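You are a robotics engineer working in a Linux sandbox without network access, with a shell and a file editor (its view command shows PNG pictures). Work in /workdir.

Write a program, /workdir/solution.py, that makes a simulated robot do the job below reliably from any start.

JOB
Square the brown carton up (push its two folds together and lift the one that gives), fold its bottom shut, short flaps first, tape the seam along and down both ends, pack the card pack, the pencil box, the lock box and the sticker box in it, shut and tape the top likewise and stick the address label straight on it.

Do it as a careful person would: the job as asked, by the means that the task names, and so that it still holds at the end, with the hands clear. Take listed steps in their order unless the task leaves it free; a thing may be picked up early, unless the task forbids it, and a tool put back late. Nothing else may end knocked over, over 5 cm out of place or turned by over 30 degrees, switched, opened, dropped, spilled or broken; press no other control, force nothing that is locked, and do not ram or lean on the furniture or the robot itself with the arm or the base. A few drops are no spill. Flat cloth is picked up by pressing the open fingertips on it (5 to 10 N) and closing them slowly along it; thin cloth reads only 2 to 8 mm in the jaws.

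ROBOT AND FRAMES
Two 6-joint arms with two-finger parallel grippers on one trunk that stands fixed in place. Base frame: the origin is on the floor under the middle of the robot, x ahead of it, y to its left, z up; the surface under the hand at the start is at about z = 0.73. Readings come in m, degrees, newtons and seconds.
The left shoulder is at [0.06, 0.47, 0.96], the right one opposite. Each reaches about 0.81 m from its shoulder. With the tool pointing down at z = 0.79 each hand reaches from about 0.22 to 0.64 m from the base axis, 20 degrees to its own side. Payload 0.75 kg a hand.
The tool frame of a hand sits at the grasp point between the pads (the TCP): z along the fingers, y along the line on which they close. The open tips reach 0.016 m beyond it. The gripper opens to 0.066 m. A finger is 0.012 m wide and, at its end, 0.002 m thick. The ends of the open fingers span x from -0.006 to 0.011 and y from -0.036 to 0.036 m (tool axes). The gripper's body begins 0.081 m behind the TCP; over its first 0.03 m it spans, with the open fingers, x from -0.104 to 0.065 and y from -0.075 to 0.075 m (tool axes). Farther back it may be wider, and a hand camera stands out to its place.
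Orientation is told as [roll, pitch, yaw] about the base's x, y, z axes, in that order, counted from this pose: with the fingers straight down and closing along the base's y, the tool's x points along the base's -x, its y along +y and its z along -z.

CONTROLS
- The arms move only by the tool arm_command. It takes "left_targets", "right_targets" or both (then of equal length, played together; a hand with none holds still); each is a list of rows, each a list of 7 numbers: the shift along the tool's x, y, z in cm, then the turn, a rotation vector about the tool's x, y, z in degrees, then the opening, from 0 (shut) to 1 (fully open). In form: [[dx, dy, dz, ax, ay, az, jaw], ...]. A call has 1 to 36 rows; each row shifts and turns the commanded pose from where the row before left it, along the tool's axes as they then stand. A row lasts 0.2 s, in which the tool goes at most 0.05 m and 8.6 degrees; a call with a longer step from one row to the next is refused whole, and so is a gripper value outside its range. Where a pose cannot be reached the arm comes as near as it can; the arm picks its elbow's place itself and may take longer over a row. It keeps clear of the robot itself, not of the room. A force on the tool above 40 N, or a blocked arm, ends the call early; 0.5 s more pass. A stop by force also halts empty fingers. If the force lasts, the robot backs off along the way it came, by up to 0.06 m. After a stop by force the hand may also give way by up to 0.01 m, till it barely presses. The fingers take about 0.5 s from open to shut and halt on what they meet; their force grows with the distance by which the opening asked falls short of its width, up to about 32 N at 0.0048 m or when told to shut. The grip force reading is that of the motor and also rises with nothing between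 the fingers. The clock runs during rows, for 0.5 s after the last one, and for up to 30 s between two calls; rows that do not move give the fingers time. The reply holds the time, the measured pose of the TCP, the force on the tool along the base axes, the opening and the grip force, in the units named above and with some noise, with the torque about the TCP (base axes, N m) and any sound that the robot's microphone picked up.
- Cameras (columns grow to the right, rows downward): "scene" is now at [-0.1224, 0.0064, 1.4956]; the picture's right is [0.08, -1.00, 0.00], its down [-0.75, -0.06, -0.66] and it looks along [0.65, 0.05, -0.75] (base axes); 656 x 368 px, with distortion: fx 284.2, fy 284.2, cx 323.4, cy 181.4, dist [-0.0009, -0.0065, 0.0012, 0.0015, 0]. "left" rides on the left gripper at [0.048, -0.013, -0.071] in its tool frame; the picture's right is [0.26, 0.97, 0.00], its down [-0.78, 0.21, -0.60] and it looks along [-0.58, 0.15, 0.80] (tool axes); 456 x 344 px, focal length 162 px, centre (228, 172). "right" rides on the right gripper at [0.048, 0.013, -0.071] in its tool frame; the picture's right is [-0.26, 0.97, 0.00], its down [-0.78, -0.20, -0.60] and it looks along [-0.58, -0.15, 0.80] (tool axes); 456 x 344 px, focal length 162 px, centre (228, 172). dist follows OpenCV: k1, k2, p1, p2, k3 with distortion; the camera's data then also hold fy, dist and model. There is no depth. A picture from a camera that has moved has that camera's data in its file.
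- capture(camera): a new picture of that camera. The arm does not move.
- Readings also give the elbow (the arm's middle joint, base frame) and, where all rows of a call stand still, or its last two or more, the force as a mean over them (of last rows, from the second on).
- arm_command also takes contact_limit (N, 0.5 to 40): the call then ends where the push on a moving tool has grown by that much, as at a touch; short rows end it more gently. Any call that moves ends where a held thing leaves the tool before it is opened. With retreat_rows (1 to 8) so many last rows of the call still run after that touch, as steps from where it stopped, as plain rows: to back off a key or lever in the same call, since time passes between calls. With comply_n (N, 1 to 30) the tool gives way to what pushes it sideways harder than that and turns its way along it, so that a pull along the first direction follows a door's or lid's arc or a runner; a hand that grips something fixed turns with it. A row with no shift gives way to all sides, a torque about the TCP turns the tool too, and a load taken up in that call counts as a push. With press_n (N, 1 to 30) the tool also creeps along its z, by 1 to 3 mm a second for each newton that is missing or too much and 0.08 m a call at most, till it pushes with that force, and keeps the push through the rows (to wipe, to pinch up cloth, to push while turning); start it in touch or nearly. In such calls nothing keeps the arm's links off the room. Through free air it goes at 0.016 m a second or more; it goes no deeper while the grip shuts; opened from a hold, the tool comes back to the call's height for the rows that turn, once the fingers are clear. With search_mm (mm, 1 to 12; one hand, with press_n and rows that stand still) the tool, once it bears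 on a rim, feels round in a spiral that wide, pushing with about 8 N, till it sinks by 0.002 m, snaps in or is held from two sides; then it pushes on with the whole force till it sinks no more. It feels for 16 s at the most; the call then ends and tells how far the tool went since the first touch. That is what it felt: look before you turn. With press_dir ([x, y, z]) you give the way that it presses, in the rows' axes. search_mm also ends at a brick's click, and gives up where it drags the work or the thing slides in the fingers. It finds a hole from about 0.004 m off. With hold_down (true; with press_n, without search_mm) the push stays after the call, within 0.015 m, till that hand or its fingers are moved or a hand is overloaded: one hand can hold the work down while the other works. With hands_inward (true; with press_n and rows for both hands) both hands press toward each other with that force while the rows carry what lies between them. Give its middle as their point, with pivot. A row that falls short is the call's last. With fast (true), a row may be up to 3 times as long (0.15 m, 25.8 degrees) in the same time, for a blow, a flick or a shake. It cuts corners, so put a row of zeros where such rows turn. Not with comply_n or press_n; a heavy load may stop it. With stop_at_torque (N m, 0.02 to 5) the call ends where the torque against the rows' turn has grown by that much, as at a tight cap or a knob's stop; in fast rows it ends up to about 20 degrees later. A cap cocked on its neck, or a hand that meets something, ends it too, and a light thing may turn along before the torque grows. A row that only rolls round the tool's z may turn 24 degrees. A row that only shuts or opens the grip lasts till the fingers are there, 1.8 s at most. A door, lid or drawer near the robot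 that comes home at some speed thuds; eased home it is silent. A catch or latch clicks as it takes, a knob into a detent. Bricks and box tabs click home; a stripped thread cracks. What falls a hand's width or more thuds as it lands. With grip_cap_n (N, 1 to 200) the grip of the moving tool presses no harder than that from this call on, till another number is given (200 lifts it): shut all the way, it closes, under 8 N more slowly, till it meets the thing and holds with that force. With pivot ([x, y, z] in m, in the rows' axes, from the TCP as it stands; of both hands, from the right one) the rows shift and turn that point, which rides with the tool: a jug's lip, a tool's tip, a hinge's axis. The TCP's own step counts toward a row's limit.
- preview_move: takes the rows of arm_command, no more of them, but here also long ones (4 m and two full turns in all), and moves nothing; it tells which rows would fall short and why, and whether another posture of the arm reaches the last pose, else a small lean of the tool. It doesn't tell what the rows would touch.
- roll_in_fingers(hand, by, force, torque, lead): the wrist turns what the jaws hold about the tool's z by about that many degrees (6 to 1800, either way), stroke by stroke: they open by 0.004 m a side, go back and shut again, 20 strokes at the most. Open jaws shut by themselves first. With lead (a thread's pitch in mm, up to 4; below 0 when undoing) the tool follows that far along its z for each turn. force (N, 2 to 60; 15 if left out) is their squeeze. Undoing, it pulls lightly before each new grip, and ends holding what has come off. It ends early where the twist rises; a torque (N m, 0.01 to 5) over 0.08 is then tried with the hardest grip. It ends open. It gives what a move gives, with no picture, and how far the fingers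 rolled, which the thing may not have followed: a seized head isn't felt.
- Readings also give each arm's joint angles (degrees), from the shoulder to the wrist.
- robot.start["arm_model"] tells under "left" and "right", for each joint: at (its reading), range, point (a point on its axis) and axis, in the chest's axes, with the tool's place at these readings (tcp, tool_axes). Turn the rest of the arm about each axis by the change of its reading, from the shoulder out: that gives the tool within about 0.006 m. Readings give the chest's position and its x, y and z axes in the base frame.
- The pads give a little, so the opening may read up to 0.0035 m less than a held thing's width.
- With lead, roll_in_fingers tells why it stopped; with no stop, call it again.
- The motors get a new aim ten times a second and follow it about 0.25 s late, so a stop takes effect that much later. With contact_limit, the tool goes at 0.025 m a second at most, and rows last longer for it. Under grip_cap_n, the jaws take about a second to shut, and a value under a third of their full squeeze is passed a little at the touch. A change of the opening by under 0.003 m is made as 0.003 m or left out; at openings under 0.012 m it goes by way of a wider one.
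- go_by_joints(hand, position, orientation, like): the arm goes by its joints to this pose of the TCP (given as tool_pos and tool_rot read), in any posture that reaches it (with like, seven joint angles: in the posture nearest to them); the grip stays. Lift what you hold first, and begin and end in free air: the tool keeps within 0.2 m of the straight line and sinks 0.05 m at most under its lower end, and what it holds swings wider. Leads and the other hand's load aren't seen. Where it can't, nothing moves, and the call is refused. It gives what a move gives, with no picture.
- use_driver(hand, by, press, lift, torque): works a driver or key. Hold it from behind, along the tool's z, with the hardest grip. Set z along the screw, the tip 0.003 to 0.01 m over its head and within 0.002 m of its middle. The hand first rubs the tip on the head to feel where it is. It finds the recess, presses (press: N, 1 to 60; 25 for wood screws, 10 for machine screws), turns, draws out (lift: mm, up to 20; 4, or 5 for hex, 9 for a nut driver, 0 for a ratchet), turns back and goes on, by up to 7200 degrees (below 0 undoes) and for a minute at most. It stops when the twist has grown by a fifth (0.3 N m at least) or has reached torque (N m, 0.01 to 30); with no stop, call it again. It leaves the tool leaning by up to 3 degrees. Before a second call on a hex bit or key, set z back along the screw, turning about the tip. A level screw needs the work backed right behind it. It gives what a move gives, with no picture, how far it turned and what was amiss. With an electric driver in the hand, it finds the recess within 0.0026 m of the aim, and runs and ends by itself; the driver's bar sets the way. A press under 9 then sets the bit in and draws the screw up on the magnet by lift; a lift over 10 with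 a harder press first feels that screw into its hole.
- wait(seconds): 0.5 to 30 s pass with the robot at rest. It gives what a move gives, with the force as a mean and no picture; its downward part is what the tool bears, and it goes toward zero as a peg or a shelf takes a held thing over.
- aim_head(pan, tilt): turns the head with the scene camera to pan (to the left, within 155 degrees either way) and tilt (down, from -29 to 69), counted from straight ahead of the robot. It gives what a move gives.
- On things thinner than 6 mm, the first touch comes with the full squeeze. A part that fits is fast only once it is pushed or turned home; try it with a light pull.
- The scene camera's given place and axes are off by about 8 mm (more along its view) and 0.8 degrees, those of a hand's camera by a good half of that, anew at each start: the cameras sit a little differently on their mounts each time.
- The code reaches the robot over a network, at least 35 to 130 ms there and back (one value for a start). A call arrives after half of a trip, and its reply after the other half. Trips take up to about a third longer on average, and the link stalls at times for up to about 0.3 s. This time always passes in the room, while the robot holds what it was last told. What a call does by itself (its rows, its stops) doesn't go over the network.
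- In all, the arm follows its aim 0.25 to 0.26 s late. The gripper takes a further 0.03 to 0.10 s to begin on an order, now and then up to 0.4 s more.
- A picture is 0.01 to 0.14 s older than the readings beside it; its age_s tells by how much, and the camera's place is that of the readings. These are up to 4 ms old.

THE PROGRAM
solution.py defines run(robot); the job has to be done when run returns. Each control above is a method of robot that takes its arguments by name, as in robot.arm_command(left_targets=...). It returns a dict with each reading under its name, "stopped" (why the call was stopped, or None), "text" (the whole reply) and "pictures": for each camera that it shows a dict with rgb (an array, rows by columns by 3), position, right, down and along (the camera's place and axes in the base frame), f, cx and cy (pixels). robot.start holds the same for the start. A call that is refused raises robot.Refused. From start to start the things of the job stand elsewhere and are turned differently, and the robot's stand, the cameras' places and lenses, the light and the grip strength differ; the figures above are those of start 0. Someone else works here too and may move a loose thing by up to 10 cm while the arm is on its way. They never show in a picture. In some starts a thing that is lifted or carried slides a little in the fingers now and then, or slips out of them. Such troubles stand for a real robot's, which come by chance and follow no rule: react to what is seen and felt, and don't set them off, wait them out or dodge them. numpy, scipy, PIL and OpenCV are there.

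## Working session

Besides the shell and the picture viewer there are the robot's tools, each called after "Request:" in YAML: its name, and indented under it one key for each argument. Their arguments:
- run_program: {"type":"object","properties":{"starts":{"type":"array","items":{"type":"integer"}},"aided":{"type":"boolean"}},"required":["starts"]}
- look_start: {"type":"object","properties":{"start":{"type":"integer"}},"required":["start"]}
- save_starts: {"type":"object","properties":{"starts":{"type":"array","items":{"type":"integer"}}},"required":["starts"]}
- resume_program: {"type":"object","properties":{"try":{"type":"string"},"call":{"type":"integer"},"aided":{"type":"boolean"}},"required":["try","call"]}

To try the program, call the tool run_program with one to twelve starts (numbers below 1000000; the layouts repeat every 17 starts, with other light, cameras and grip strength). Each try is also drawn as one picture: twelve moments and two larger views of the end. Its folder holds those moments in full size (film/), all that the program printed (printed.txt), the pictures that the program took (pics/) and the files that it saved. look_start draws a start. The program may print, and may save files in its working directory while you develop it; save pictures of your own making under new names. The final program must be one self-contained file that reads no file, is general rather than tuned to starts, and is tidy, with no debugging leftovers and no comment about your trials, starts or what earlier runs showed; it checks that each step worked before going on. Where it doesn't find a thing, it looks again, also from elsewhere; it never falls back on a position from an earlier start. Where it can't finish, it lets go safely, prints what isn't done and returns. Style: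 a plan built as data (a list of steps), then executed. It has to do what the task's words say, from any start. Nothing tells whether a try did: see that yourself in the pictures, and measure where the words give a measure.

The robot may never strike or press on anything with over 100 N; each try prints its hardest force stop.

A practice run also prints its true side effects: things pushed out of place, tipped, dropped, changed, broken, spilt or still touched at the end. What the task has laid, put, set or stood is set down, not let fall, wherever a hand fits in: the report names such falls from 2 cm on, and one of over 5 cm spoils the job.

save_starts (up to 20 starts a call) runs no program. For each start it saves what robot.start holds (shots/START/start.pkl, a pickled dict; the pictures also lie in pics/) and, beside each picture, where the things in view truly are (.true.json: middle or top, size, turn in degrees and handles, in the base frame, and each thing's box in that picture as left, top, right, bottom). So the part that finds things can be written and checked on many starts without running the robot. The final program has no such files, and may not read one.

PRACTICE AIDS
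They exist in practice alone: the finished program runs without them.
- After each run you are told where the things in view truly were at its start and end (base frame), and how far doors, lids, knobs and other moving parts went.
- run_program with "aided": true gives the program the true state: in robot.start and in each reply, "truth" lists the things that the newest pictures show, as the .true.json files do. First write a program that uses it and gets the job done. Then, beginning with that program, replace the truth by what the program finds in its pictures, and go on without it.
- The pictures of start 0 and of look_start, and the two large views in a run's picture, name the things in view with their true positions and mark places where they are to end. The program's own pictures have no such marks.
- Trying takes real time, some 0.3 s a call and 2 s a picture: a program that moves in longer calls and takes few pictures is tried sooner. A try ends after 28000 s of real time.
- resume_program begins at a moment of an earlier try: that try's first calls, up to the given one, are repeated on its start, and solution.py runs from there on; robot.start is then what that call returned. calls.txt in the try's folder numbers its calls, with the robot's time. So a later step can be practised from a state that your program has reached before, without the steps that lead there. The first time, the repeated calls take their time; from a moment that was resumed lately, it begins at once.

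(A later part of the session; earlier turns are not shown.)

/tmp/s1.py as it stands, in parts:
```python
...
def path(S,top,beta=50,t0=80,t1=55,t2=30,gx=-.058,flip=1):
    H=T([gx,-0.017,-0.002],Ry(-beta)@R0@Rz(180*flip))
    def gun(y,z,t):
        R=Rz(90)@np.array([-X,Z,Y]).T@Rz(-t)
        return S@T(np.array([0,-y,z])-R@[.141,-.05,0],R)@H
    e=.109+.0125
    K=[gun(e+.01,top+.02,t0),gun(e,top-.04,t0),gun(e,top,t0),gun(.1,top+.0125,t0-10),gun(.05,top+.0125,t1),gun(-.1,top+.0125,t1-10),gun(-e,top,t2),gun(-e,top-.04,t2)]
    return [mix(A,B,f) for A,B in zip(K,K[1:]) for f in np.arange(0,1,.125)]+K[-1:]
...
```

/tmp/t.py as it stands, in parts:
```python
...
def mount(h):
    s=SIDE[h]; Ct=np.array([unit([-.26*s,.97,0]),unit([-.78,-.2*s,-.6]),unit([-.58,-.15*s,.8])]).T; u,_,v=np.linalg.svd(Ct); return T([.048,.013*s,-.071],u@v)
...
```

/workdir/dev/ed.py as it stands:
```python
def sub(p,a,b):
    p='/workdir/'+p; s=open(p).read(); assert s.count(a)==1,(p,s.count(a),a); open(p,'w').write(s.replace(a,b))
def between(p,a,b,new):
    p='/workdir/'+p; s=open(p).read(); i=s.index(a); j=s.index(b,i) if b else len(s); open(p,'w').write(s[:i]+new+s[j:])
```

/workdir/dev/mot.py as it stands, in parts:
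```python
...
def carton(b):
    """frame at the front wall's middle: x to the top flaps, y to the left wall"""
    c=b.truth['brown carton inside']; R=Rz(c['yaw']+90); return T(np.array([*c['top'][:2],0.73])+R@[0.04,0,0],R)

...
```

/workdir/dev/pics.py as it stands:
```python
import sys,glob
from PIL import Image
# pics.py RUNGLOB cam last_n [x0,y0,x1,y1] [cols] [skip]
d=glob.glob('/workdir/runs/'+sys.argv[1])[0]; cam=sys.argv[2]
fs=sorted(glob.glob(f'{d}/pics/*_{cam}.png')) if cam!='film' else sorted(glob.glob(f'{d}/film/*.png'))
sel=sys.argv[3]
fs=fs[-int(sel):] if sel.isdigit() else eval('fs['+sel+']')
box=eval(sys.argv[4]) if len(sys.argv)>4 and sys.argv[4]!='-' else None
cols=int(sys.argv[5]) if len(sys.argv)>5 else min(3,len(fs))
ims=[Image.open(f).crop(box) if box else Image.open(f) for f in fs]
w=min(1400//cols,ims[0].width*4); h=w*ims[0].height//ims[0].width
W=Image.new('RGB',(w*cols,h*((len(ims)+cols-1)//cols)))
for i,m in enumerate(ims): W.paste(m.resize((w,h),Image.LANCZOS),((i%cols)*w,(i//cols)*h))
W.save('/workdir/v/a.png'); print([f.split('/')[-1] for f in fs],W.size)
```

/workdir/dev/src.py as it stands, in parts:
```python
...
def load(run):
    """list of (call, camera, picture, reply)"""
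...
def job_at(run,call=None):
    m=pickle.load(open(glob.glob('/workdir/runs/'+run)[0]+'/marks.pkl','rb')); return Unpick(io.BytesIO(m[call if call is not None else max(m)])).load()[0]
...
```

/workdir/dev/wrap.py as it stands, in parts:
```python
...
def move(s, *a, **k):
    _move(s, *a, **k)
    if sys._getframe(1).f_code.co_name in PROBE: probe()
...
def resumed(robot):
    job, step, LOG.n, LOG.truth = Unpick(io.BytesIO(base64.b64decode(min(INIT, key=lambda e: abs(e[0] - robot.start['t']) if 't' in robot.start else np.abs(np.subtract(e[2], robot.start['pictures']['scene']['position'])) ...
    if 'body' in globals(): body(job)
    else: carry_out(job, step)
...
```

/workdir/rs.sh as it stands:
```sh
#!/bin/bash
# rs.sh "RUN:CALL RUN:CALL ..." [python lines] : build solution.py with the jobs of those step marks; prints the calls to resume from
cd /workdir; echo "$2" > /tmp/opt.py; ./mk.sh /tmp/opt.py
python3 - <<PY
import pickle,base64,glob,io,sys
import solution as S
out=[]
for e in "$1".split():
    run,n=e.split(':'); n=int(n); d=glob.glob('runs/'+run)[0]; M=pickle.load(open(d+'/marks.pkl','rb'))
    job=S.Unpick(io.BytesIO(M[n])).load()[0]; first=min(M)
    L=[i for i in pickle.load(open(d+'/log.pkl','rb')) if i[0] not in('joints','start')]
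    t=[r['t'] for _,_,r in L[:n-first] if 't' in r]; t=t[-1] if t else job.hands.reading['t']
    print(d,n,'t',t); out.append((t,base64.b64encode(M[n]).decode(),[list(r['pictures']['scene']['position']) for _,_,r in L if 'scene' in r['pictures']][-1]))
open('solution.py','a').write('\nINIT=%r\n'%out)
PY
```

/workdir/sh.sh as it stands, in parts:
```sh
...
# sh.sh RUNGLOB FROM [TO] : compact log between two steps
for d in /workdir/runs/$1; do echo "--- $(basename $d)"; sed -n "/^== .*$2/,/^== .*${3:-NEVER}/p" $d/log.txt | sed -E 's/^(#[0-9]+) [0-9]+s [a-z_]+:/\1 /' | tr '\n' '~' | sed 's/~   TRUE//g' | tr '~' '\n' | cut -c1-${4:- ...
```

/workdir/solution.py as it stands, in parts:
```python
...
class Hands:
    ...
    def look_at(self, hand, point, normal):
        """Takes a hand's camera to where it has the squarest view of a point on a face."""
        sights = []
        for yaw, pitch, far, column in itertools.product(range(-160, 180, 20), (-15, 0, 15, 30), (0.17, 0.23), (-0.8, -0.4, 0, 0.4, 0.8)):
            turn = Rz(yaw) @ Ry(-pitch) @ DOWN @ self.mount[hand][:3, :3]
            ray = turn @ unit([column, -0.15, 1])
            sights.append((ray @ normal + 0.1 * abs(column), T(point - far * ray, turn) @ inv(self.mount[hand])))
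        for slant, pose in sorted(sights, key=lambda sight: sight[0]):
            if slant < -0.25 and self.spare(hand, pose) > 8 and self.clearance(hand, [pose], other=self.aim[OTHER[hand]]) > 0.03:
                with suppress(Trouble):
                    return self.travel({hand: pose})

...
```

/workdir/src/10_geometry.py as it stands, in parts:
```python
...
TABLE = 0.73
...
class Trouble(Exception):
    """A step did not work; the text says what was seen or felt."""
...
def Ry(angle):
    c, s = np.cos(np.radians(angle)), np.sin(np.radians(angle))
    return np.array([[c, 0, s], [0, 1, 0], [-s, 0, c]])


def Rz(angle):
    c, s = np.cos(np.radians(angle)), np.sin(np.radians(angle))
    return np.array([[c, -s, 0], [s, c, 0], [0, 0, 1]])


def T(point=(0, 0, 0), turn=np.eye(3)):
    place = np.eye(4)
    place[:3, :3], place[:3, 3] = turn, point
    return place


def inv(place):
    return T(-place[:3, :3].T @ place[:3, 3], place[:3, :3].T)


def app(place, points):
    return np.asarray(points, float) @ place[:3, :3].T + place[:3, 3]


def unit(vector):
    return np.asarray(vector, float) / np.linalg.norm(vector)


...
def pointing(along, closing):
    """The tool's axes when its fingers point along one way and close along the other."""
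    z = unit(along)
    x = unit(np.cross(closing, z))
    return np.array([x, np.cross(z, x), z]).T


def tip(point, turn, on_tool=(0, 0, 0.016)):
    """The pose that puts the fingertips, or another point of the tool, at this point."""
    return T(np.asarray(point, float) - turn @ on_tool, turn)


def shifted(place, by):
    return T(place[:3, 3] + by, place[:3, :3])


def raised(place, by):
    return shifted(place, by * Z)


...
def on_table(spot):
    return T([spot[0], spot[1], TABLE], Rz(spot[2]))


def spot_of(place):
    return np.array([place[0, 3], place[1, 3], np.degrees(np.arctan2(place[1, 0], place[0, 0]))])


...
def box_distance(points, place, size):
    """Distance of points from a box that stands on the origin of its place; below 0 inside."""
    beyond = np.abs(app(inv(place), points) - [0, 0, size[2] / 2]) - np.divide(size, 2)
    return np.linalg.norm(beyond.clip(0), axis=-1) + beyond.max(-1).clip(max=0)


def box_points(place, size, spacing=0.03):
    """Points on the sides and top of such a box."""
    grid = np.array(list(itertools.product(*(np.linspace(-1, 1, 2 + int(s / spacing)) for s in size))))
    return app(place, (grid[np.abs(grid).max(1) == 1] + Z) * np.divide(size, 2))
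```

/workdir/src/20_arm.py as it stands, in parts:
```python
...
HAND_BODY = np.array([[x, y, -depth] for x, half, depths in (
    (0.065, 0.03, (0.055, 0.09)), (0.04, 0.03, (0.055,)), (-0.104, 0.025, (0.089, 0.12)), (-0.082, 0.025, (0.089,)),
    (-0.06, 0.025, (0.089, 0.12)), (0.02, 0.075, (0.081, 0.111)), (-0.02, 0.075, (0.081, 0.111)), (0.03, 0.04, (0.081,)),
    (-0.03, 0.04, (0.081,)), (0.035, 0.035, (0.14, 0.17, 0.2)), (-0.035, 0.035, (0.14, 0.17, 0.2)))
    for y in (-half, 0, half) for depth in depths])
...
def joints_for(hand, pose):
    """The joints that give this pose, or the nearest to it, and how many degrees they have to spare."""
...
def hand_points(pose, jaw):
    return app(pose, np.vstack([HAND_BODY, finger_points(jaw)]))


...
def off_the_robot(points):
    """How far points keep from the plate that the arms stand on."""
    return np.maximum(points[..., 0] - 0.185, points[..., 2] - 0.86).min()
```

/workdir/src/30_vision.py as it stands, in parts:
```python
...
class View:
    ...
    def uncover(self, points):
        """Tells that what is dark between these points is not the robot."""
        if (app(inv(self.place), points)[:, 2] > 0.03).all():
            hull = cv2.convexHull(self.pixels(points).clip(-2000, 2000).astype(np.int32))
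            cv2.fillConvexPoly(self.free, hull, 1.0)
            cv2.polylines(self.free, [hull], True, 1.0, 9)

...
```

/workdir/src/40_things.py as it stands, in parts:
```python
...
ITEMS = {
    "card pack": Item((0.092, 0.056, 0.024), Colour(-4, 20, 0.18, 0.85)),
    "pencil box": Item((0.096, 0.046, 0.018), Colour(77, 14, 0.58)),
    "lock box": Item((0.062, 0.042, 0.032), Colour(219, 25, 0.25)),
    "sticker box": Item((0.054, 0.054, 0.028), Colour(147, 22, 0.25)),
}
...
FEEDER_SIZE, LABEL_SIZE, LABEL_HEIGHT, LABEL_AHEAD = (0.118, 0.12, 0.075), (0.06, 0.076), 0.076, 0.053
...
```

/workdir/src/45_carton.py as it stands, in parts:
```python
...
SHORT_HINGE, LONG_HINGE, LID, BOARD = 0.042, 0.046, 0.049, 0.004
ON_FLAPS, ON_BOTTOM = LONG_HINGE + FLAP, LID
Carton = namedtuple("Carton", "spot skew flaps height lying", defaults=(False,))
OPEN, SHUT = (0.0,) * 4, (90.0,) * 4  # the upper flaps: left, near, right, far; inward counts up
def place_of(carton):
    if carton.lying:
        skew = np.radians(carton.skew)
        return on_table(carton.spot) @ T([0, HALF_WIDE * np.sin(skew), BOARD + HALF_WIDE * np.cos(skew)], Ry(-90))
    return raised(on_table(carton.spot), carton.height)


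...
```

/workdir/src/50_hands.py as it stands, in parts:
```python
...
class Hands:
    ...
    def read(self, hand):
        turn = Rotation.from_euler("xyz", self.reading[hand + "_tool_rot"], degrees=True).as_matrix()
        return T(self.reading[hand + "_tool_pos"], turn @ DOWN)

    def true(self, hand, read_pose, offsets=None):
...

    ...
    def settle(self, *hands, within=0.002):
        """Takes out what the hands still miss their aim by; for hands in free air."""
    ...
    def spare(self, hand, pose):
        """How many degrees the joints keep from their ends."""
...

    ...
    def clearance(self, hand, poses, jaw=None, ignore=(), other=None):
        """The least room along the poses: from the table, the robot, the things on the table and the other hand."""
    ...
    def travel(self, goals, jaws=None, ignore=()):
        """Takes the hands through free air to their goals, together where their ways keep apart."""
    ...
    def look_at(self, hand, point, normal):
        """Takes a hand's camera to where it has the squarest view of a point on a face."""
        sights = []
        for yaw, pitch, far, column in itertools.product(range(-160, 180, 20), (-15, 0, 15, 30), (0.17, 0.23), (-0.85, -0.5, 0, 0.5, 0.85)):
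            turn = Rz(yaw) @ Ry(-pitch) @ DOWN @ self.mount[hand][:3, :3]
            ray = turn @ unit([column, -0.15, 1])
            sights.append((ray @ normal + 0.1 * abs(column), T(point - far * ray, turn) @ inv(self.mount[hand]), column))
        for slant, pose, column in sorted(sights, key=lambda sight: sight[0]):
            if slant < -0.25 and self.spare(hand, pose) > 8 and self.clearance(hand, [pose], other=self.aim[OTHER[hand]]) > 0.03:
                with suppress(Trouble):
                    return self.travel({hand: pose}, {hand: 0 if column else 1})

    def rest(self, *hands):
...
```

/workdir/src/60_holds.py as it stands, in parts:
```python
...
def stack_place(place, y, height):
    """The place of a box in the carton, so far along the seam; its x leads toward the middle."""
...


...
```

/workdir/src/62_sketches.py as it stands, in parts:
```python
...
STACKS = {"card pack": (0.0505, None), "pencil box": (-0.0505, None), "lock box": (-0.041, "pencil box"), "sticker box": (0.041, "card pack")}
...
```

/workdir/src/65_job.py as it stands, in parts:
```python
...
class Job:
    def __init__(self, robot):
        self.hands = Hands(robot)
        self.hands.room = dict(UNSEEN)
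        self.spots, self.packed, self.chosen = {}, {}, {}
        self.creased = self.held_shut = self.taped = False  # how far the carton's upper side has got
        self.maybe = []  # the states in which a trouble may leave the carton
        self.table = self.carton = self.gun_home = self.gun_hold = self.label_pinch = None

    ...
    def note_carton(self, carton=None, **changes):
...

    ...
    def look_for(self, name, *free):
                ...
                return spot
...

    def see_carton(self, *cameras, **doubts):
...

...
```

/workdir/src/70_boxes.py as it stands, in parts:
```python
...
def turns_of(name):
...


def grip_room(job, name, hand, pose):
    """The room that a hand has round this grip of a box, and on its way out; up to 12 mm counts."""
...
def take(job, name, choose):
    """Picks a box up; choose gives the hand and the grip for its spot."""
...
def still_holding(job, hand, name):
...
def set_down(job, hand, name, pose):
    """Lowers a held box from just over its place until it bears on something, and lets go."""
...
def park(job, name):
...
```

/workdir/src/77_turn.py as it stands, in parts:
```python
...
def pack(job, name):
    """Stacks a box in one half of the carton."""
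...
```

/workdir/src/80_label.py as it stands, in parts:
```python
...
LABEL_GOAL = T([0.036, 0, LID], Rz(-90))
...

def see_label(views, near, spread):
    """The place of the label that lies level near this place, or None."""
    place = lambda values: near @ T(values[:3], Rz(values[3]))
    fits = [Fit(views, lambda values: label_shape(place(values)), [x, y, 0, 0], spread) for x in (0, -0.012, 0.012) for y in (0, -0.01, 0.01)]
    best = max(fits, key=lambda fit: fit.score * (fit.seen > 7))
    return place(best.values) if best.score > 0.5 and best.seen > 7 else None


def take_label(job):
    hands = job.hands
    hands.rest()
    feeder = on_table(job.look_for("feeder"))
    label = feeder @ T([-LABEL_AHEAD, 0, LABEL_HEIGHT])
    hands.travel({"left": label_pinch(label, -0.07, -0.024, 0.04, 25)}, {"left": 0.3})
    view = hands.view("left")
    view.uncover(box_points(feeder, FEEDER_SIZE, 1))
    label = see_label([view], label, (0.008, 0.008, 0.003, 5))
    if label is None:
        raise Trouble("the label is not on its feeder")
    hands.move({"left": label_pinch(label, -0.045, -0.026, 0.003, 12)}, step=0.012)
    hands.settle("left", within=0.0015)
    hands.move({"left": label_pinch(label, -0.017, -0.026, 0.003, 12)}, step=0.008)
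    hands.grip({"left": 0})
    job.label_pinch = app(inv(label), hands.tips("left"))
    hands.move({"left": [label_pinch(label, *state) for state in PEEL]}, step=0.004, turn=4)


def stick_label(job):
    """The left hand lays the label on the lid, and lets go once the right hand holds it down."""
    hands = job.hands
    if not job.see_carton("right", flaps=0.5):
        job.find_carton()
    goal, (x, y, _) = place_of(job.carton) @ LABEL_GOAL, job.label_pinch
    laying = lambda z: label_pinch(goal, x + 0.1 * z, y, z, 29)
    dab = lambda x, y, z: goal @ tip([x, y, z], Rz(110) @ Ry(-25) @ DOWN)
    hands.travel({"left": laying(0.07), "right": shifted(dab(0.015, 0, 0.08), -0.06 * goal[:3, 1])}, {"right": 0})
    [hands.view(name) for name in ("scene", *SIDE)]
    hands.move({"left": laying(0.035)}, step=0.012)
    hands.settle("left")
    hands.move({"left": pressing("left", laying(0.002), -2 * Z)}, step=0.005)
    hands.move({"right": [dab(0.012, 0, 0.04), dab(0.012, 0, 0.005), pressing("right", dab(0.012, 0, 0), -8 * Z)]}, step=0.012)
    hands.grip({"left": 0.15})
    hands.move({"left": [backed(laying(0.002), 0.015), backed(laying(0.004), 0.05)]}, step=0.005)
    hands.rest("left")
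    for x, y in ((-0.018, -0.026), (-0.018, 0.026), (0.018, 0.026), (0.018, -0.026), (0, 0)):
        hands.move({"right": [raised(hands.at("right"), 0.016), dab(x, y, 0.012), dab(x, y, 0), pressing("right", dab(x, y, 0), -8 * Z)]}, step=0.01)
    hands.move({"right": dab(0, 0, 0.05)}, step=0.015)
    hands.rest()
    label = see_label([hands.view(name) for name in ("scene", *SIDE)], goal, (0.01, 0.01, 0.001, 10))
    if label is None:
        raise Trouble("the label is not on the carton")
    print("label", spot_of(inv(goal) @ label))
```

```bash
cd /workdir && cat > /tmp/e.py <<'E'
exec(open('/workdir/dev/ed.py').read())
between('src/70_boxes.py','def packing_grip','def take(','''def packing_way(place, name, grip):
    """The hand's poses with a box over the carton and at its place in it."""
    y, under = STACKS[name]
    inside = stack_place(place, y, ITEMS[under].size[2] if under else 0) @ T(turn=Rz(180 - spot_of(grip)[2])) @ grip
    return raised(inside, TABLE + 0.195 - inside[2, 3]), inside


def packing_grip(job, name, spot):
    """A nearly upright grip of the left hand that leaves the hand's body in the middle of the carton; None if there is none."""
    place = raised(on_table(job.carton.spot if job.carton and job.carton.height == ON_BOTTOM else job.chosen["packing"]), ON_BOTTOM)
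    for pitch in (6, 10, 3, 15, 0):
        along = min(abs(STACKS[name][0]) - 0.0195 - 0.0016 * pitch, 0.02, ITEMS[name].size[0] / 2 - 0.013)
        if min(job.hands.spare("left", pose) for pose in packing_way(place, name, item_grip(0, pitch, along))) > 0:
            for grip in (item_grip(turn, pitch, along) for turn in turns_of(name)):
                if grip_room(job, name, "left", on_table(spot) @ grip) > 0.008:
                    return grip


''')
between('src/77_turn.py','def pack(',None,'''def pack(job, name):
    """Stacks a box in one half of the carton."""
    hands = job.hands

    def choose():
        grip = packing_grip(job, name, job.spots[name])
        if grip is None:
            raise Trouble(f"the {name} lies where the hand cannot take it for packing")
        return "left", grip

    if packing_grip(job, name, job.look_for(name, "left")) is None:
        park(job, name)
    _, grip = take(job, name, choose)
    hands.travel({"left": packing_way(place_of(job.carton), name, grip)[0]})
    still_holding(job, "left", name)
    job.see_carton("right", shift=0.004, flaps=2)
    above, inside = packing_way(place_of(job.carton), name, grip)
    hands.move({"left": above})
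    hands.settle("left")
    hands.move({"left": raised(inside, 0.015)}, step=0.015)
    set_down(job, "left", name, inside)
    hands.move({"left": above}, step=0.02)

''')
E
python3 /tmp/e.py; sed -i 's/self.spots, self.packed, self.chosen = {}, {}, {}/self.spots, self.chosen = {}, {}/' src/65_job.py; grep -n "packed" src/*.py; sed -i 's/job.__dict__.setdefault("held_shut", False)/[job.__dict__.setdefault(k, False) for k in ("held_shut", "creased", "taped")]/' dev/wrap.py
./rs.sh "106_start0:204 106_start5:268" "
def body(job):
    job.taped=True
    for f in (check_tape, take_label, stick_label):
        print('==',LOG.n,f.__name__); mark(job, 11); f(job); probe(); print(LOG.fresh.get('address label'))
"; cat src/72_erect.py
```

```text
src/72_erect.py:7:    """Where the flat carton is squeezed, where it opens, where it is shut and taped, and where it is packed."""
runs/106_start0 204 t 353.2
runs/106_start5 268 t 467.5
# ---------------------------------------------------------------- opening the carton and standing it up

LIFT = ((0.05, 0.97, 0.13, -10), (0.12, 1.01, 0.45, -14), (0.3, 1.045, 0.8, -7), (0.75, 1.02, 1.0, 0), (1, 0.985, 1.03, 0))


def choose_spots(job):
    """Where the flat carton is squeezed, where it opens, where it is shut and taped, and where it is packed."""
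    flat = job.spots["flat"]
    job.choose("opening", np.arange(0.39, 0.47, 0.02), np.arange(-0.24, -0.07, 0.02), (-10, 0, 10), lambda spot: 0.01 * spot[1])
    job.choose("working", np.arange(0.37, 0.44, 0.01), np.arange(-0.13, -0.04, 0.015), (45, 50, 55, 60))
    job.choose("packing", np.arange(0.34, 0.43, 0.01), np.arange(-0.04, 0.05, 0.01), (-31, -24, -17))
    job.choose("popping", flat[0] + np.arange(-7, 5) * 0.015, flat[1] + np.arange(-5, 9) * 0.015, (flat[2], -20, 0),
               lambda spot: 0.03 * np.linalg.norm((spot - flat)[:2]) + 0.008 * (spot[2] != flat[2]))


def slide_flat(job):
    """Draws the flat carton under the fingertips to where both hands can get at its folds."""
    hands = job.hands
    least = lambda spot: min(value for name, value in job.room_at(SKETCHES["popping"], spot).items() if name not in ITEMS)
    for _ in range(5):
        flat, goal = job.look_for("flat", *SIDE), job.chosen["popping"]
        if least(flat) > min(0.008, least(goal) - 0.004):
            job.chosen["popping"] = flat
            return
        turning = abs(goal[2] - flat[2]) > 6
        way = [mix(on_table(flat), on_table(goal if turning else [*goal[:2], flat[2]]), share) for share in np.linspace(0, 1, 7)]
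        grips = {}
        for hand in SIDE if turning else ["right"]:
            ys = {"left": (0.06, 0.02), "right": (-0.17, -0.2) if turning else (-0.09, -0.13, -0.17)}[hand]
            options = [tip([x, y, 0.011], Rz(turn) @ DOWN) for y in ys for x in (0, -0.08) for turn in (0, -45 * END[hand], -90 * END[hand])]
            grips[hand] = max(options, key=lambda grip: min(0.03, *(hands.clearance(hand, [raised(place @ grip, 0.03)], 1, ["flat"]) for place in way[::6])))
        hands.travel({hand: raised(way[0] @ grip, 0.035) for hand, grip in grips.items()}, {hand: 1 for hand in grips})
        push = lambda grip, k: 3 * unit((way[-1] @ grip - way[0] @ grip)[:3, 3]) * (k > 0) - 8 * Z
        hands.move({hand: [pressing(hand, place @ grip, push(grip, k)) for k, place in enumerate(way)] for hand, grip in grips.items()}, step=0.01, turn=3)
        hands.move({hand: raised(way[-1] @ grip, 0.05) for hand, grip in grips.items()}, step=0.02)
        job.note("flat", spot_of(way[-1]))
    raise Trouble("the flat carton would not slide into reach")


def squeezing(flat, angle, roll, leans, force):
    """The aims for a squeeze. The left arm is wound up by 14 N at most; beyond that the right one pushes it back."""
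    (left, left_push), (right, right_push) = opening(flat, angle, roll, leans, force).values()
    aim = pressing("left", left, left_push * min(1, 14 / max(force, 1)), TIP_CORNER)
    give = (aim - pressing("left", left, left_push, TIP_CORNER))[:3, 3] @ flat[:3, 1] * flat[:3, 1]
    return {"left": aim, "right": pressing("right", shifted(right, give), right_push, TIP_CORNER)}


def square_up(job):
    """Pushes the folds together, lifts the right one, and bends the creases on past square so that they stay open."""
    hands, flat, end = job.hands, on_table(job.spots["flat"]), on_table(job.chosen["opening"])
    touch = lambda y, z: {hand: fold_touch(flat, hand, -0.0755 + END[hand] * y, z, FOLD_LEANS[hand]) for hand in SIDE}

    def squeeze(start, stage, count):
        stages = [start + (stage - start) * share for share in shares(count)]
        places = [mix(flat, end, np.interp(angle, (35, 70), (0, 1)) if start[0] < 70 else 1) for angle, *_ in stages]
        aims = [squeezing(place, angle, roll, leans, force) for place, (angle, roll, *leans, force) in zip(places, stages)]
        hands.move({hand: [aim[hand] for aim in aims] for hand in SIDE}, step=0.008, turn=4, jolts=1)
        return stage

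    hands.travel(touch(0.196, 0.045), {hand: 0.7 for hand in SIDE})
    hands.move(touch(0.196, 0.016), step=0.012)
    hands.settle(*SIDE)
    hands.move({hand: [touch(0.196, 0)[hand], touch(0.179, 0)[hand]] for hand in SIDE}, step=0.004)
    stage = np.array([0, 0, *FOLD_LEANS.values(), 0.0])
    for angle, force in ((0, 12), (16, 18)):
        stage = squeeze(stage, np.array([angle, 0, *FOLD_LEANS.values(), force]), 4)
    for force in (18, 24, 29):
        stage = squeeze(stage, np.r_[OPENING[0, :4], force], 4)
        if np.linalg.norm(np.subtract(*(app(hands.at(hand), TIP_CORNER) for hand in SIDE))) < 0.359:
            break
    else:
        squeeze(stage, np.array([0, 0, *FOLD_LEANS.values(), 3.0]), 4)
        hands.move({hand: [touch(0.196, 0.008)[hand], touch(0.196, 0.05)[hand]] for hand in SIDE}, step=0.012)
        raise Trouble("the carton would not give")
    for next_stage in OPENING:
        stage = squeeze(stage, next_stage, 1 + int(abs(next_stage[0] - stage[0]) / 6))
    resting = opening(end, 62, 0, (50, 0), 0)
    hands.move({"left": [shifted(resting["left"][0], end[:3, :3] @ [0, 0.015, 0.004])], "right": resting["right"][0]}, step=0.01)
    hands.move({"left": raised(hands.aim["left"], 0.05), "right": shifted(resting["right"][0], [0, -0.03, 0.04])}, step=0.02)
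    job.note("flat", None)
    job.note_carton(Carton(job.chosen["opening"], LYING_SKEW, OPEN, ON_FLAPS, True))
    hands.rest()
    if not job.see_carton(*SIDE, skew=8) or job.carton.skew < -40:
        raise Trouble("the carton has not stayed open")


def stand_up(job):
    """Lifts the open carton by its upper bottom flap, which swings it upright, and stands it on its top flaps."""
    hands, tube = job.hands, job.carton
    if not tube.lying:
        return
    standing = Carton(spot_of(on_table(job.chosen["working"]) @ STANDING), LYING_SKEW, OPEN, ON_FLAPS)
    job.maybe = [tube, standing]
    pinch = place_of(tube) @ roof_pinch(tube.skew)
    before = shifted(raised(pinch, -0.024), on_table(tube.spot)[:3, :3] @ [-0.03, 0, 0])
    hands.travel({"right": raised(before, 0.06)}, {"right": 1})
    hands.move({"right": [before, raised(pinch, -0.024)]}, step=0.012)
    hands.play({"right": [raised(pinch, z) for z in (-0.02, -0.016, -0.01, -0.005, 0, 0)]}, {"right": 0}, grip_cap_n=200)
    if not 0.001 < hands.gap("right") < 0.008:
        raise Trouble("the carton's flap is not between the fingers")
    end = place_of(standing) @ roof_pinch(LYING_SKEW, 0)
    way = [T([*mix(pinch, end, along)[:2, 3], height], Rz(aside) @ mix(pinch, end, turned)[:3, :3]) for along, height, turned, aside in LIFT]
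    hands.move({"right": way}, step=0.015, turn=5)
    hands.move({"right": pressing("right", end, -3 * Z)}, step=0.005)
    hands.grip({"right": 0.6})
    hands.move({"right": backed(end, 0.06)}, step=0.02)
    job.note_carton(standing)
    hands.rest("right")
    if not job.see_carton(*SIDE, shift=0.015, skew=10):
        raise Trouble("the carton does not stand upright")
```

Request:
resume_program:
  try: "106_start0"
  call: 204
  aided: true

```text
start 0: the program ran to its end; ended at 373 s after 11 calls; force stops 0; side effects: none; picture: runs/109_start0/film.png
truly, at the start (base frame, m): card pack middle [0.397, 0.423, 0.742], turned -14.0 degrees; brown carton inside top [0.407, 0.0, 0.808], turned -134.0 degrees; pencil box middle [0.278, 0.277, 0.739], turned 106.0 degrees; lock box middle [0.389, 0.323, 0.746], turned -43.0 degrees; sticker box middle [0.323, 0.151, 0.744], turned -155.0 degrees; address label middle [0.429, 0.184, 0.806], turned -79.0 degrees; brown carton front bottom flap middle [0.375, 0.031, 0.732], turned to 0.0 degrees (shut 90.0, open 0.0); brown carton left bottom flap middle [0.399, 0.05, 0.738], turned to 0.0 degrees (shut 90.0, open 0.0); brown carton back bottom flap middle [0.272, -0.078, 0.741], turned to 0.0 degrees (shut 90.0, open 0.0); brown carton left wall middle [0.457, -0.005, 0.738], turned to 2.0 degrees (shut 90.0, open 0.0); brown carton back wall middle [0.333, -0.136, 0.741], turned to 178.0 degrees (shut 90.0, open 0.0); brown carton left top flap middle [0.515, -0.06, 0.738], turned to 0.0 degrees (shut 90.0, open 0.0); brown carton front top flap middle [0.497, -0.085, 0.732], turned to 0.0 degrees (shut 90.0, open 0.0); brown carton back top flap middle [0.393, -0.193, 0.741],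 turned to 0.0 degrees (shut 90.0, open 0.0); label feeder middle [0.481, 0.194, 0.767], turned -79.0 degrees; carton leaflet middle [0.728, -0.15, 0.863], turned -93.0 degrees
truly, at the end (base frame, m): brown carton middle [0.338, -0.15, 0.851], turned -27.0 degrees; card pack middle [0.397, 0.423, 0.742], turned -14.0 degrees; brown carton inside top [0.373, -0.082, 0.891], turned -27.0 degrees; pencil box middle [0.278, 0.277, 0.739], turned 106.0 degrees; lock box middle [0.389, 0.323, 0.746], turned -43.0 degrees; sticker box middle [0.323, 0.151, 0.744], turned -155.0 degrees; address label middle [0.429, 0.184, 0.806], turned -79.0 degrees; label feeder middle [0.481, 0.194, 0.767], turned -79.0 degrees; brown carton back wall middle [0.414, -0.016, 0.851], turned to 92.5 degrees (shut 90.0, open 0.0); brown carton back top flap middle [0.413, -0.017, 0.768], turned to 1.1 degrees (shut 90.0, open 0.0); brown carton left wall middle [0.281, -0.034, 0.851], turned to 87.5 degrees (shut 90.0, open 0.0); brown carton left top flap middle [0.281, -0.034, 0.772], turned to -0.4 degrees (shut 90.0, open 0.0); brown carton back bottom flap middle [0.396, -0.05, 0.897], turned to 90.3 degrees (shut 90.0, open 0.0); brown carton left bottom flap middle [0.314, -0.053, 0.893], turned to 90.0 degrees (shut 90.0, open 0.0); brown carton front bottom flap middle [0.355, -0.116, 0.897], turned to 90.3 degrees (shut 90.0, open 0.0); red tape gun middle [0.428, -0.468, 0.759], turned 4.0 degrees
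truly, parts that move: brown carton front bottom flap turns from 90 (shut) to 0 (open) degrees: 0 at the start, -13 to 90.3 on the way, 90.3 at the end; brown carton left bottom flap turns from 90 (shut) to 0 (open) degrees: 0 at the start, -3.1 to 111.3 on the way, 90 at the end; brown carton back bottom flap turns from 90 (shut) to 0 (open) degrees: 0 at the start, -10.9 to 90.3 on the way, 90.3 at the end; brown carton left wall turns from 90 (shut) to 0 (open) degrees: 2 at the start, 2 to 135 on the way, 87.5 at the end; brown carton back wall turns from 90 (shut) to 0 (open) degrees: 178 at the start, 45 to 178 on the way, 92.5 at the end; brown carton left top flap turns from 90 (shut) to 0 (open) degrees: 0 at the start, -0.5 to 0 on the way, -0.4 at the end; brown carton front top flap turns from 90 (shut) to 0 (open) degrees: 0 at the start, -0.1 to 8.8 on the way, -0.1 at the end; brown carton back top flap turns from 90 (shut) to 0 (open) degrees: 0 at the start, -1.6 to 4 on the way, 1.1 at the end
```

```bash
cd /workdir; cat runs/109*/log.txt | cut -c1-190 | sed -E 's/^(#[0-9]+) [0-9]+s /\1 /'
```

```text
== 204 check_tape
#205 look_at:travel r 549,-194,902 e 2,1,2 F -10,-2,1 g 0.0 | 
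   red right [-0. -1. -0.] [nan nan nan]
   red scene [0. 0. 1.] [0.26 0.25 0.23 0.22 0.22 0.2  0.19 0.18 0.19 0.2  0.21 0.27]
   red left [0. 0. 1.] [nan nan nan nan nan nan nan nan nan nan nan nan]
   red scene [0. 1. 0.] [0.31 0.28 0.29]
   red left [0. 1. 0.] [nan nan nan]
#209 check_tape:travel r 349,-361,996 e 2,-0,3 F 5,2,1 g 0.0 | 
   TRUE  BBF=90 FBF=90 LBF=90 RBF=90 RW=88 at 376,-83,893 yaw 64
{'name': 'address label', 'centre': [0.429, 0.184, 0.806], 'size': [0.076, 0.06, 0.0], 'yaw': -79.0, 'tilt': 0, 'foot_top_z': [0.805, 0.806]}
== 210 take_label
#211 take_label:travel l 343,362,991 e -4,1,-2 F 1,-0,-0 g 8.4 | r 348,-361,996 e 1,-1,2 F 5,0,1 g 0.0 | 
#213 take_label:travel l 348,145,851 e -1,1,-2 F -1,4,2 g 19.5 | 
   SHORT left hand ou row 4 (row 4: the arm would meet the robot's body; short by 0.007 m and 2.0 degrees)
Traceback (most recent call last):
  File "solution.py", line 2331, in run
    try: (resumed if INIT else _run)(LOG)
         ~~~~~~~~~~~~~~~~~~~~~~~~~~~^^^^^
  File "solution.py", line 2326, in resumed
    if 'body' in globals(): body(job)
                            ~~~~^^^^^
  File "solution.py", line 2353, in body
    print('==',LOG.n,f.__name__); mark(job, 11); f(job); probe(); print(LOG.fresh.get('address label'))
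                                                 ~^^^^^
  File "solution.py", line 2124, in take_label
    hands.move({"left": label_pinch(label, -0.045, -0.026, 0.003, 12)}, step=0.012)
    ~~~~~~~~~~^^^^^^^^^^^^^^^^^^^^^^^^^^^^^^^^^^^^^^^^^^^^^^^^^^^^^^^^^^^^^^^^^^^^^
  File "solution.py", line 2310, in move
    _move(s, *a, **k)
    ~~~~~^^^^^^^^^^^^
  File "solution.py", line 961, in move
    if not self.play({hand: path[1:] + path[-1:] * hold for hand, path in paths.items()}, jaws, **options):
           ~~~~~~~~~^^^^^^^^^^^^^^^^^^^^^^^^^^^^^^^^^^^^^^^^^^^^^^^^^^^^^^^^^^^^^^^^^^^^^^^^^^^^^^^^^^^^^^
  File "solution.py", line 2258, in play
    n = len(s.heard); ok = _play(s, paths, jaws, **o); fr = sys._getframe(1)
                           ~~~~~^^^^^^^^^^^^^^^^^^^^^
  File "solution.py", line 938, in play
    raise Trouble(f"the {short[0]} arm fell short of its aim")
<run_path>.Trouble: the left arm fell short of its aim
real 22
```

```bash
cd /workdir && python3 - <<'E'
import json,glob
for s in range(17):
    tr={}
    for f in glob.glob(f'shots/{s}/pics/*.true.json'):
        j=json.load(open(f)); j=j if isinstance(j,list) else j.get('things',j)
        for t in j: tr[t['name']]=t
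    l=tr.get('address label'); print(s, l and (l['centre'][:2], l['yaw']+90), end='; ')
E
ls runs/109*/pics | grep png | tail -9 | tr '\n' ' '; python3 dev/pics.py '109*' right 1 - 2
```

```text
0 ([0.429, 0.184], 11.0); 1 ([0.607, 0.06], 15.0); 2 ([0.545, 0.053], -6.0); 3 ([0.509, 0.091], 18.0); 4 ([0.53, 0.11], 0.0); 5 ([0.58, 0.06], 0.0); 6 ([0.601, 0.111], 30.0); 7 ([0.58, 0.01], 0.0); 8 ([0.63, 0.11], 0.0); 9 ([0.526, 0.091], -11.0); 10 ([0.533, 0.145], 9.0); 11 ([0.551, 0.196], -3.0); 12 ([0.53, 0.16], 0.0); 13 ([0.527, 0.012], 24.0); 14 ([0.63, 0.16], 0.0); 15 ([0.53, 0.01], 0.0); 16 ([0.546, 0.105], -14.0); 237_scene.png 239_scene.png 240_left.png 241_right.png 243_scene.png 245_scene.png 247_left.png ['241_right.png'] (1400, 528)
```

View /workdir/v/a.png

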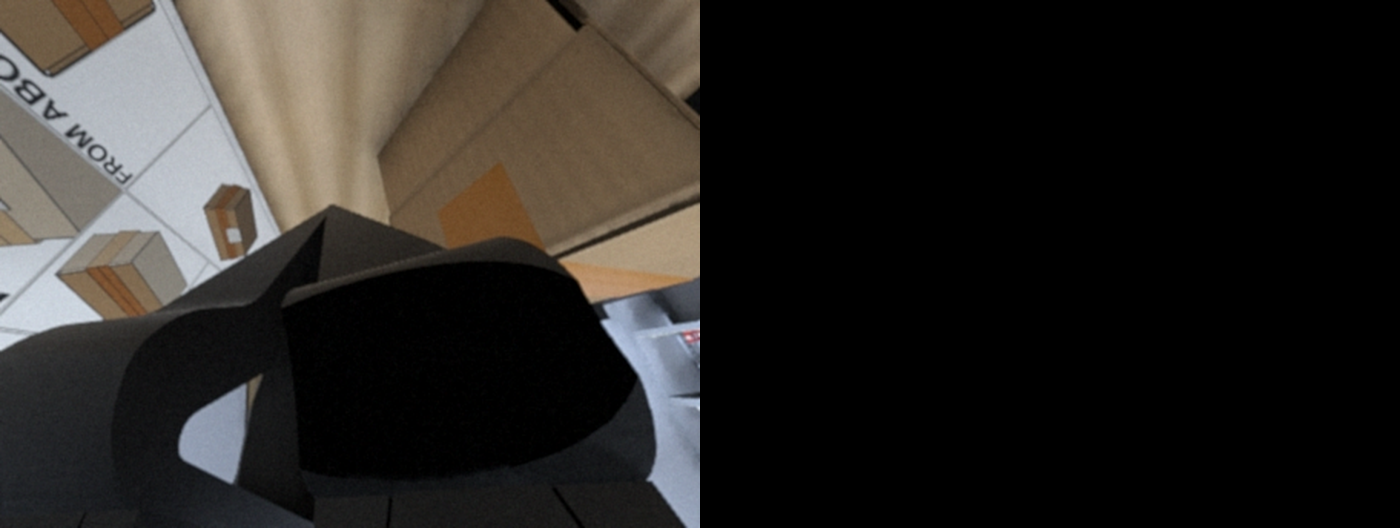

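```bash
cd /workdir && cat > /tmp/e.py <<'E'
exec(open('/workdir/dev/ed.py').read())
sub('src/50_hands.py','unit([column, -0.15, 1])','unit([column, -0.55, 1])')
sub('src/50_hands.py','''@ inv(self.mount[hand]), column))
        for slant, pose, column in sorted''','''@ inv(self.mount[hand])))
        for slant, pose in sorted''')
sub('src/50_hands.py','{hand: 0 if column else 1})','{hand: 0})')
sub('src/50_hands.py','(-0.85, -0.5, 0, 0.5, 0.85)','(-0.8, -0.4, 0, 0.4, 0.8)')
sub('src/50_hands.py','(-15, 0, 15, 30), (0.17','(-30, -15, 0, 15, 30), (0.17')
between('src/80_label.py','PEEL =','def see_label','''LABEL_CORNER, LABEL_GOAL = np.array([-0.017, -0.026, 0.003]), T([0.036, 0, LID], Rz(-90))
PEEL = ((0.003, 0, 0.012, 13), (0.009, 0.002, 0.02, 28), (0.017, 0.006, 0.028, 42), (0.025, 0.012, 0.037, 48), (0.035, 0.024, 0.06, 48))


def label_pinch(label, yaw, by=(0, 0, 0), pitch=12, peel=0):
    """The left hand's fingers above and under a corner of the label, or this far from there."""
    return label @ tip(LABEL_CORNER + by, Ry(peel) @ Rz(yaw) @ Ry(pitch) @ pointing(X, Z))


def peeling(label, yaw):
    """The poses in which the hand looks at the label, comes up to it, pinches it, and peels it off its backing."""
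    coming = [label_pinch(label, yaw, (-0.053, 0, 0.037), 25), label_pinch(label, yaw, (-0.028, 0, 0)), label_pinch(label, yaw)]
    return coming + [label_pinch(label, yaw, by, peel=peel) for *by, peel in PEEL]


''')
between('src/80_label.py','def take_label','def stick_label','''def take_label(job):
    hands = job.hands
    if job.label_yaw is not None:
        return
    hands.rest()
    feeder = on_table(job.look_for("feeder"))
    label = feeder @ T([-LABEL_AHEAD, 0, LABEL_HEIGHT])
    room = lambda yaw: hands.clearance("left", peeling(shifted(label, -0.01 * X), yaw), 0.3, ["feeder"])
    yaw = max(range(0, -61, -10), key=lambda yaw: min(room(yaw), 0.03) + 0.0001 * yaw)
    hands.travel({"left": peeling(label, yaw)[0]}, {"left": 0.3})
    view = hands.view("left")
    view.uncover(box_points(feeder, FEEDER_SIZE, 1))
    label = see_label([view], label, (0.008, 0.008, 0.003, 5))
    if label is None:
        raise Trouble("the label is not on its feeder")
    _, before, pinch, *peel = peeling(label, yaw)
    hands.move({"left": before}, step=0.012)
    hands.settle("left", within=0.0015)
    hands.move({"left": pinch}, step=0.008)
    hands.grip({"left": 0})
    hands.move({"left": peel}, step=0.004, turn=4)
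    job.label_yaw = yaw


''')
sub('src/80_label.py','''    goal, (x, y, _) = place_of(job.carton) @ LABEL_GOAL, job.label_pinch
    laying = lambda z: label_pinch(goal, x + 0.1 * z, y, z, 29)
''','''    goal = place_of(job.carton) @ LABEL_GOAL
    laying = lambda z: label_pinch(goal, job.label_yaw, (0.1 * z, 0, z - 0.003), 29)
''')
sub('src/65_job.py','self.label_pinch = None','self.label_yaw = None')
E
python3 /tmp/e.py; sed -i 's/job.__dict__.setdefault("maybe", \[\]);/job.__dict__.setdefault("maybe", []); job.__dict__.setdefault("label_yaw", None);/' dev/wrap.py
cat > dev/t8.py <<'E'
import sys; sys.path.insert(0,'/workdir/dev')
from src import *
job=job_at('106_start14',505); h=job.hands
for s in range(17):
    tr={}
    for f in glob.glob(f'/workdir/shots/{s}/pics/*.true.json'):
        j=json.load(open(f)); j=j if isinstance(j,list) else j.get('things',j)
        for t in j: tr[t['name']]=t
    l=tr['address label']; label=T(l['centre'],Rz(l['yaw']+90))
    out=[]
    for spot in ([.37,-.085,60],[.39,-.115,50]):
        job.note_carton(Carton(np.array(spot),0.,SHUT,ON_BOTTOM)); h.room={'carton':h.room['carton']}
        room = lambda yaw: h.clearance("left", peeling(shifted(label, -0.01 * X), yaw), 0.3, ["feeder"])
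        yaw = max(range(0, -61, -10), key=lambda yaw: min(room(yaw), 0.03) + 0.0001 * yaw)
        goal=place_of(job.carton)@LABEL_GOAL; lay=label_pinch(goal,yaw,(0,0,0),29)
        out.append((yaw,round(room(yaw)*1000),'lay',round(h.spare('left',lay)),round(1000*h.clearance('left',[lay],0,['carton'])),round(1000*box_distance(app(lay,HAND_BODY),*h.room['carton'][0]).min())))
    print(s,l['centre'][:2],out)
E
python3 dev/t8.py
```

```text
0 [0.429, 0.184] [(-40, -6, 'lay', 17, 45, 14), (-40, -6, 'lay', 21, 85, 14)]
1 [0.607, 0.06] [(-60, 6, 'lay', 28, 83, 15), (-60, 6, 'lay', 19, 94, 15)]
2 [0.545, 0.053] [(-50, 33, 'lay', 23, 62, 11), (-50, 38, 'lay', 23, 94, 11)]
3 [0.509, 0.091] [(-50, -10, 'lay', 23, 62, 11), (-50, 8, 'lay', 23, 94, 11)]
4 [0.53, 0.11] [(-30, 16, 'lay', -2, -14, 9), (-30, 29, 'lay', 13, 68, 9)]
5 [0.58, 0.06] [(-50, 38, 'lay', 23, 62, 11), (-50, 37, 'lay', 23, 94, 11)]
6 [0.601, 0.111] [(-60, 15, 'lay', 28, 83, 15), (-60, 15, 'lay', 19, 94, 15)]
7 [0.58, 0.01] [(-50, -3, 'lay', 23, 62, 11), (-50, 0, 'lay', 23, 94, 11)]
8 [0.63, 0.11] [(-20, 38, 'lay', 18, 27, 10), (-10, 33, 'lay', 14, 46, 10)]
9 [0.526, 0.091] [(-40, 38, 'lay', 17, 45, 14), (-40, 38, 'lay', 21, 85, 14)]
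10 [0.533, 0.145] [(-40, 11, 'lay', 17, 45, 14), (-20, 15, 'lay', -4, -24, 10)]
11 [0.551, 0.196] [(0, 38, 'lay', 28, 27, 10), (0, 38, 'lay', 21, 43, 10)]
12 [0.53, 0.16] [(-20, 38, 'lay', 18, 27, 10), (-10, 34, 'lay', 14, 46, 10)]
13 [0.527, 0.012] [(-50, -23, 'lay', 23, 62, 11), (-40, -23, 'lay', 21, 85, 14)]
14 [0.63, 0.16] [(0, 38, 'lay', 28, 27, 10), (0, 38, 'lay', 21, 43, 10)]
15 [0.53, 0.01] [(-60, -3, 'lay', 28, 83, 15), (-60, 7, 'lay', 19, 94, 15)]
16 [0.546, 0.105] [(-40, 38, 'lay', 17, 45, 14), (-40, 38, 'lay', 21, 85, 14)]
```

```bash
cd /workdir && cat > dev/t8.py <<'E'
import sys; sys.path.insert(0,'/workdir/dev')
from src import *
job=job_at('106_start14',505); h=job.hands
def labels():
  for s in range(17):
    tr={}
    for f in glob.glob(f'/workdir/shots/{s}/pics/*.true.json'):
        j=json.load(open(f)); j=j if isinstance(j,list) else j.get('things',j)
        for t in j: tr[t['name']]=t
    l=tr['address label']; yield s,T(l['centre'],Rz(l['yaw']+90))
if __name__=='__main__':
  for s,label in labels():
    if s not in (0,1,3,7,13,15): continue
    job.note_carton(Carton(np.array([.38,-.1,55]),0.,SHUT,ON_BOTTOM)); box=h.room['carton'][0]
    print(s,spot_of(label).round(2))
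    for yaw in (0,-20,-40,-60,-80):
        P=peeling(label,yaw); pts=[hand_points(p,.3) for p in P]
        print('  ',yaw,'spare',[round(h.spare('left',p)) for p in P],'q5',[round(joints_for('left',p)[0][4]) for p in P[1::3]],'robot',round(1000*min(off_the_robot(p) for p in pts)),'carton',round(1000*min(box_distance(p,*box).min() for p in pts)),'table',round(1000*(min(p[:,2].min() for p in pts)-TABLE)))
E
python3 dev/t8.py
```

```text
0 [ 0.43  0.18 11.  ]
   0 spare [38, 24, 24, 33, 41, 40, 40, 42] q5 [76, 49, 46] robot -16 carton 7 table 26
   -20 spare [30, 29, 28, 33, 27, 13, 12, 14] q5 [71, 32, 19] robot -17 carton 55 table 26
   -40 spare [20, 22, 17, 13, 3, 11, -5, 10] q5 [74, 32, 14] robot -3 carton 104 table 26
   -60 spare [0, 4, 9, 16, 27, 22, 7, 0] q5 [76, 48, 42] robot 21 carton 117 table 26
   -80 spare [21, 27, 29, 32, 34, 21, 12, 8] q5 [72, 64, 66] robot 35 carton 117 table 26
1 [ 0.61  0.06 15.  ]
   0 spare [4, -9, -17, -9, -7, -15, -21, -19] q5 [71, 72, 83] robot 149 carton -16 table 26
   -20 spare [18, 8, 6, 12, 15, 14, 9, 10] q5 [52, 34, 51] robot 148 carton -16 table 26
   -40 spare [22, 14, 12, 18, 2, 11, 20, 22] q5 [42, 6, 27] robot 155 carton 5 table 26
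   -60 spare [4, 4, 9, 17, 14, 18, 18, 20] q5 [39, 22, 33] robot 187 carton 47 table 26
   -80 spare [24, 12, 10, 11, 5, 6, 8, 10] q5 [45, 45, 53] robot 210 carton 84 table 26
3 [ 0.51  0.09 18.  ]
   0 spare [18, 7, 6, 13, 19, 20, 21, 24] q5 [78, 63, 66] robot 54 carton -24 table 26
   -20 spare [28, 17, 16, 24, 29, 28, 29, 31] q5 [63, 36, 35] robot 54 carton -23 table 26
   -40 spare [34, 22, 22, 29, 16, -2, 2, 6] q5 [56, 20, 10] robot 57 carton -17 table 26
   -60 spare [9, 1, -4, 1, 18, 12, -4, 3] q5 [54, 31, 28] robot 86 carton 18 table 26
   -80 spare [29, 23, 22, 24, 25, 11, 1, -2] q5 [55, 50, 53] robot 111 carton 67 table 26
7 [0.58 0.01 0.  ]
   0 spare [14, 2, -2, 4, 3, -8, -17, -18] q5 [60, 57, 78] robot 114 carton -23 table 26
   -20 spare [23, 12, 9, 15, 17, 14, 6, 5] q5 [45, 24, 52] robot 115 carton -23 table 26
   -40 spare [15, 7, 4, 0, 1, 17, 15, 17] q5 [39, 5, 37] robot 141 carton -15 table 26
   -60 spare [18, 14, 11, 14, -4, 12, 10, 12] q5 [41, 31, 47] robot 168 carton 28 table 26
   -80 spare [21, 8, 4, 4, -1, -3, -8, -7] q5 [51, 55, 66] robot 199 carton 63 table 26
13 [ 0.53  0.01 24.  ]
   0 spare [-16, -21, -21, -17, -16, -19, -20, -16] q5 [89, 86, 91] robot 82 carton -39 table 26
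   -20 spare [9, 0, -1, 7, 12, 15, 16, 20] q5 [67, 52, 52] robot 76 carton -39 table 26
   -40 spare [21, 11, 11, 17, 20, 13, 14, 15] q5 [51, 24, 19] robot 77 carton -23 table 26
   -60 spare [20, 17, 16, 15, 0, 8, 3, 10] q5 [43, 19, 14] robot 98 carton -23 table 26
   -80 spare [15, 11, 16, 18, 19, 10, 0, -3] q5 [42, 37, 40] robot 128 carton -13 table 26
15 [0.53 0.01 0.  ]
   0 spare [18, 6, 4, 10, 12, 5, -2, -2] q5 [64, 53, 80] robot 64 carton -34 table 26
   -20 spare [27, 15, 13, 20, 19, 22, 21, 23] q5 [51, 24, 41] robot 65 carton -23 table 26
   -40 spare [21, 13, 10, 8, 2, 11, 21, 24] q5 [45, 7, 28] robot 91 carton -23 table 26
   -60 spare [20, 18, 16, 20, 12, 13, 20, 22] q5 [45, 30, 41] robot 118 carton 1 table 26
   -80 spare [27, 14, 11, 12, 5, 5, 8, 10] q5 [52, 53, 61] robot 149 carton 36 table 26
```

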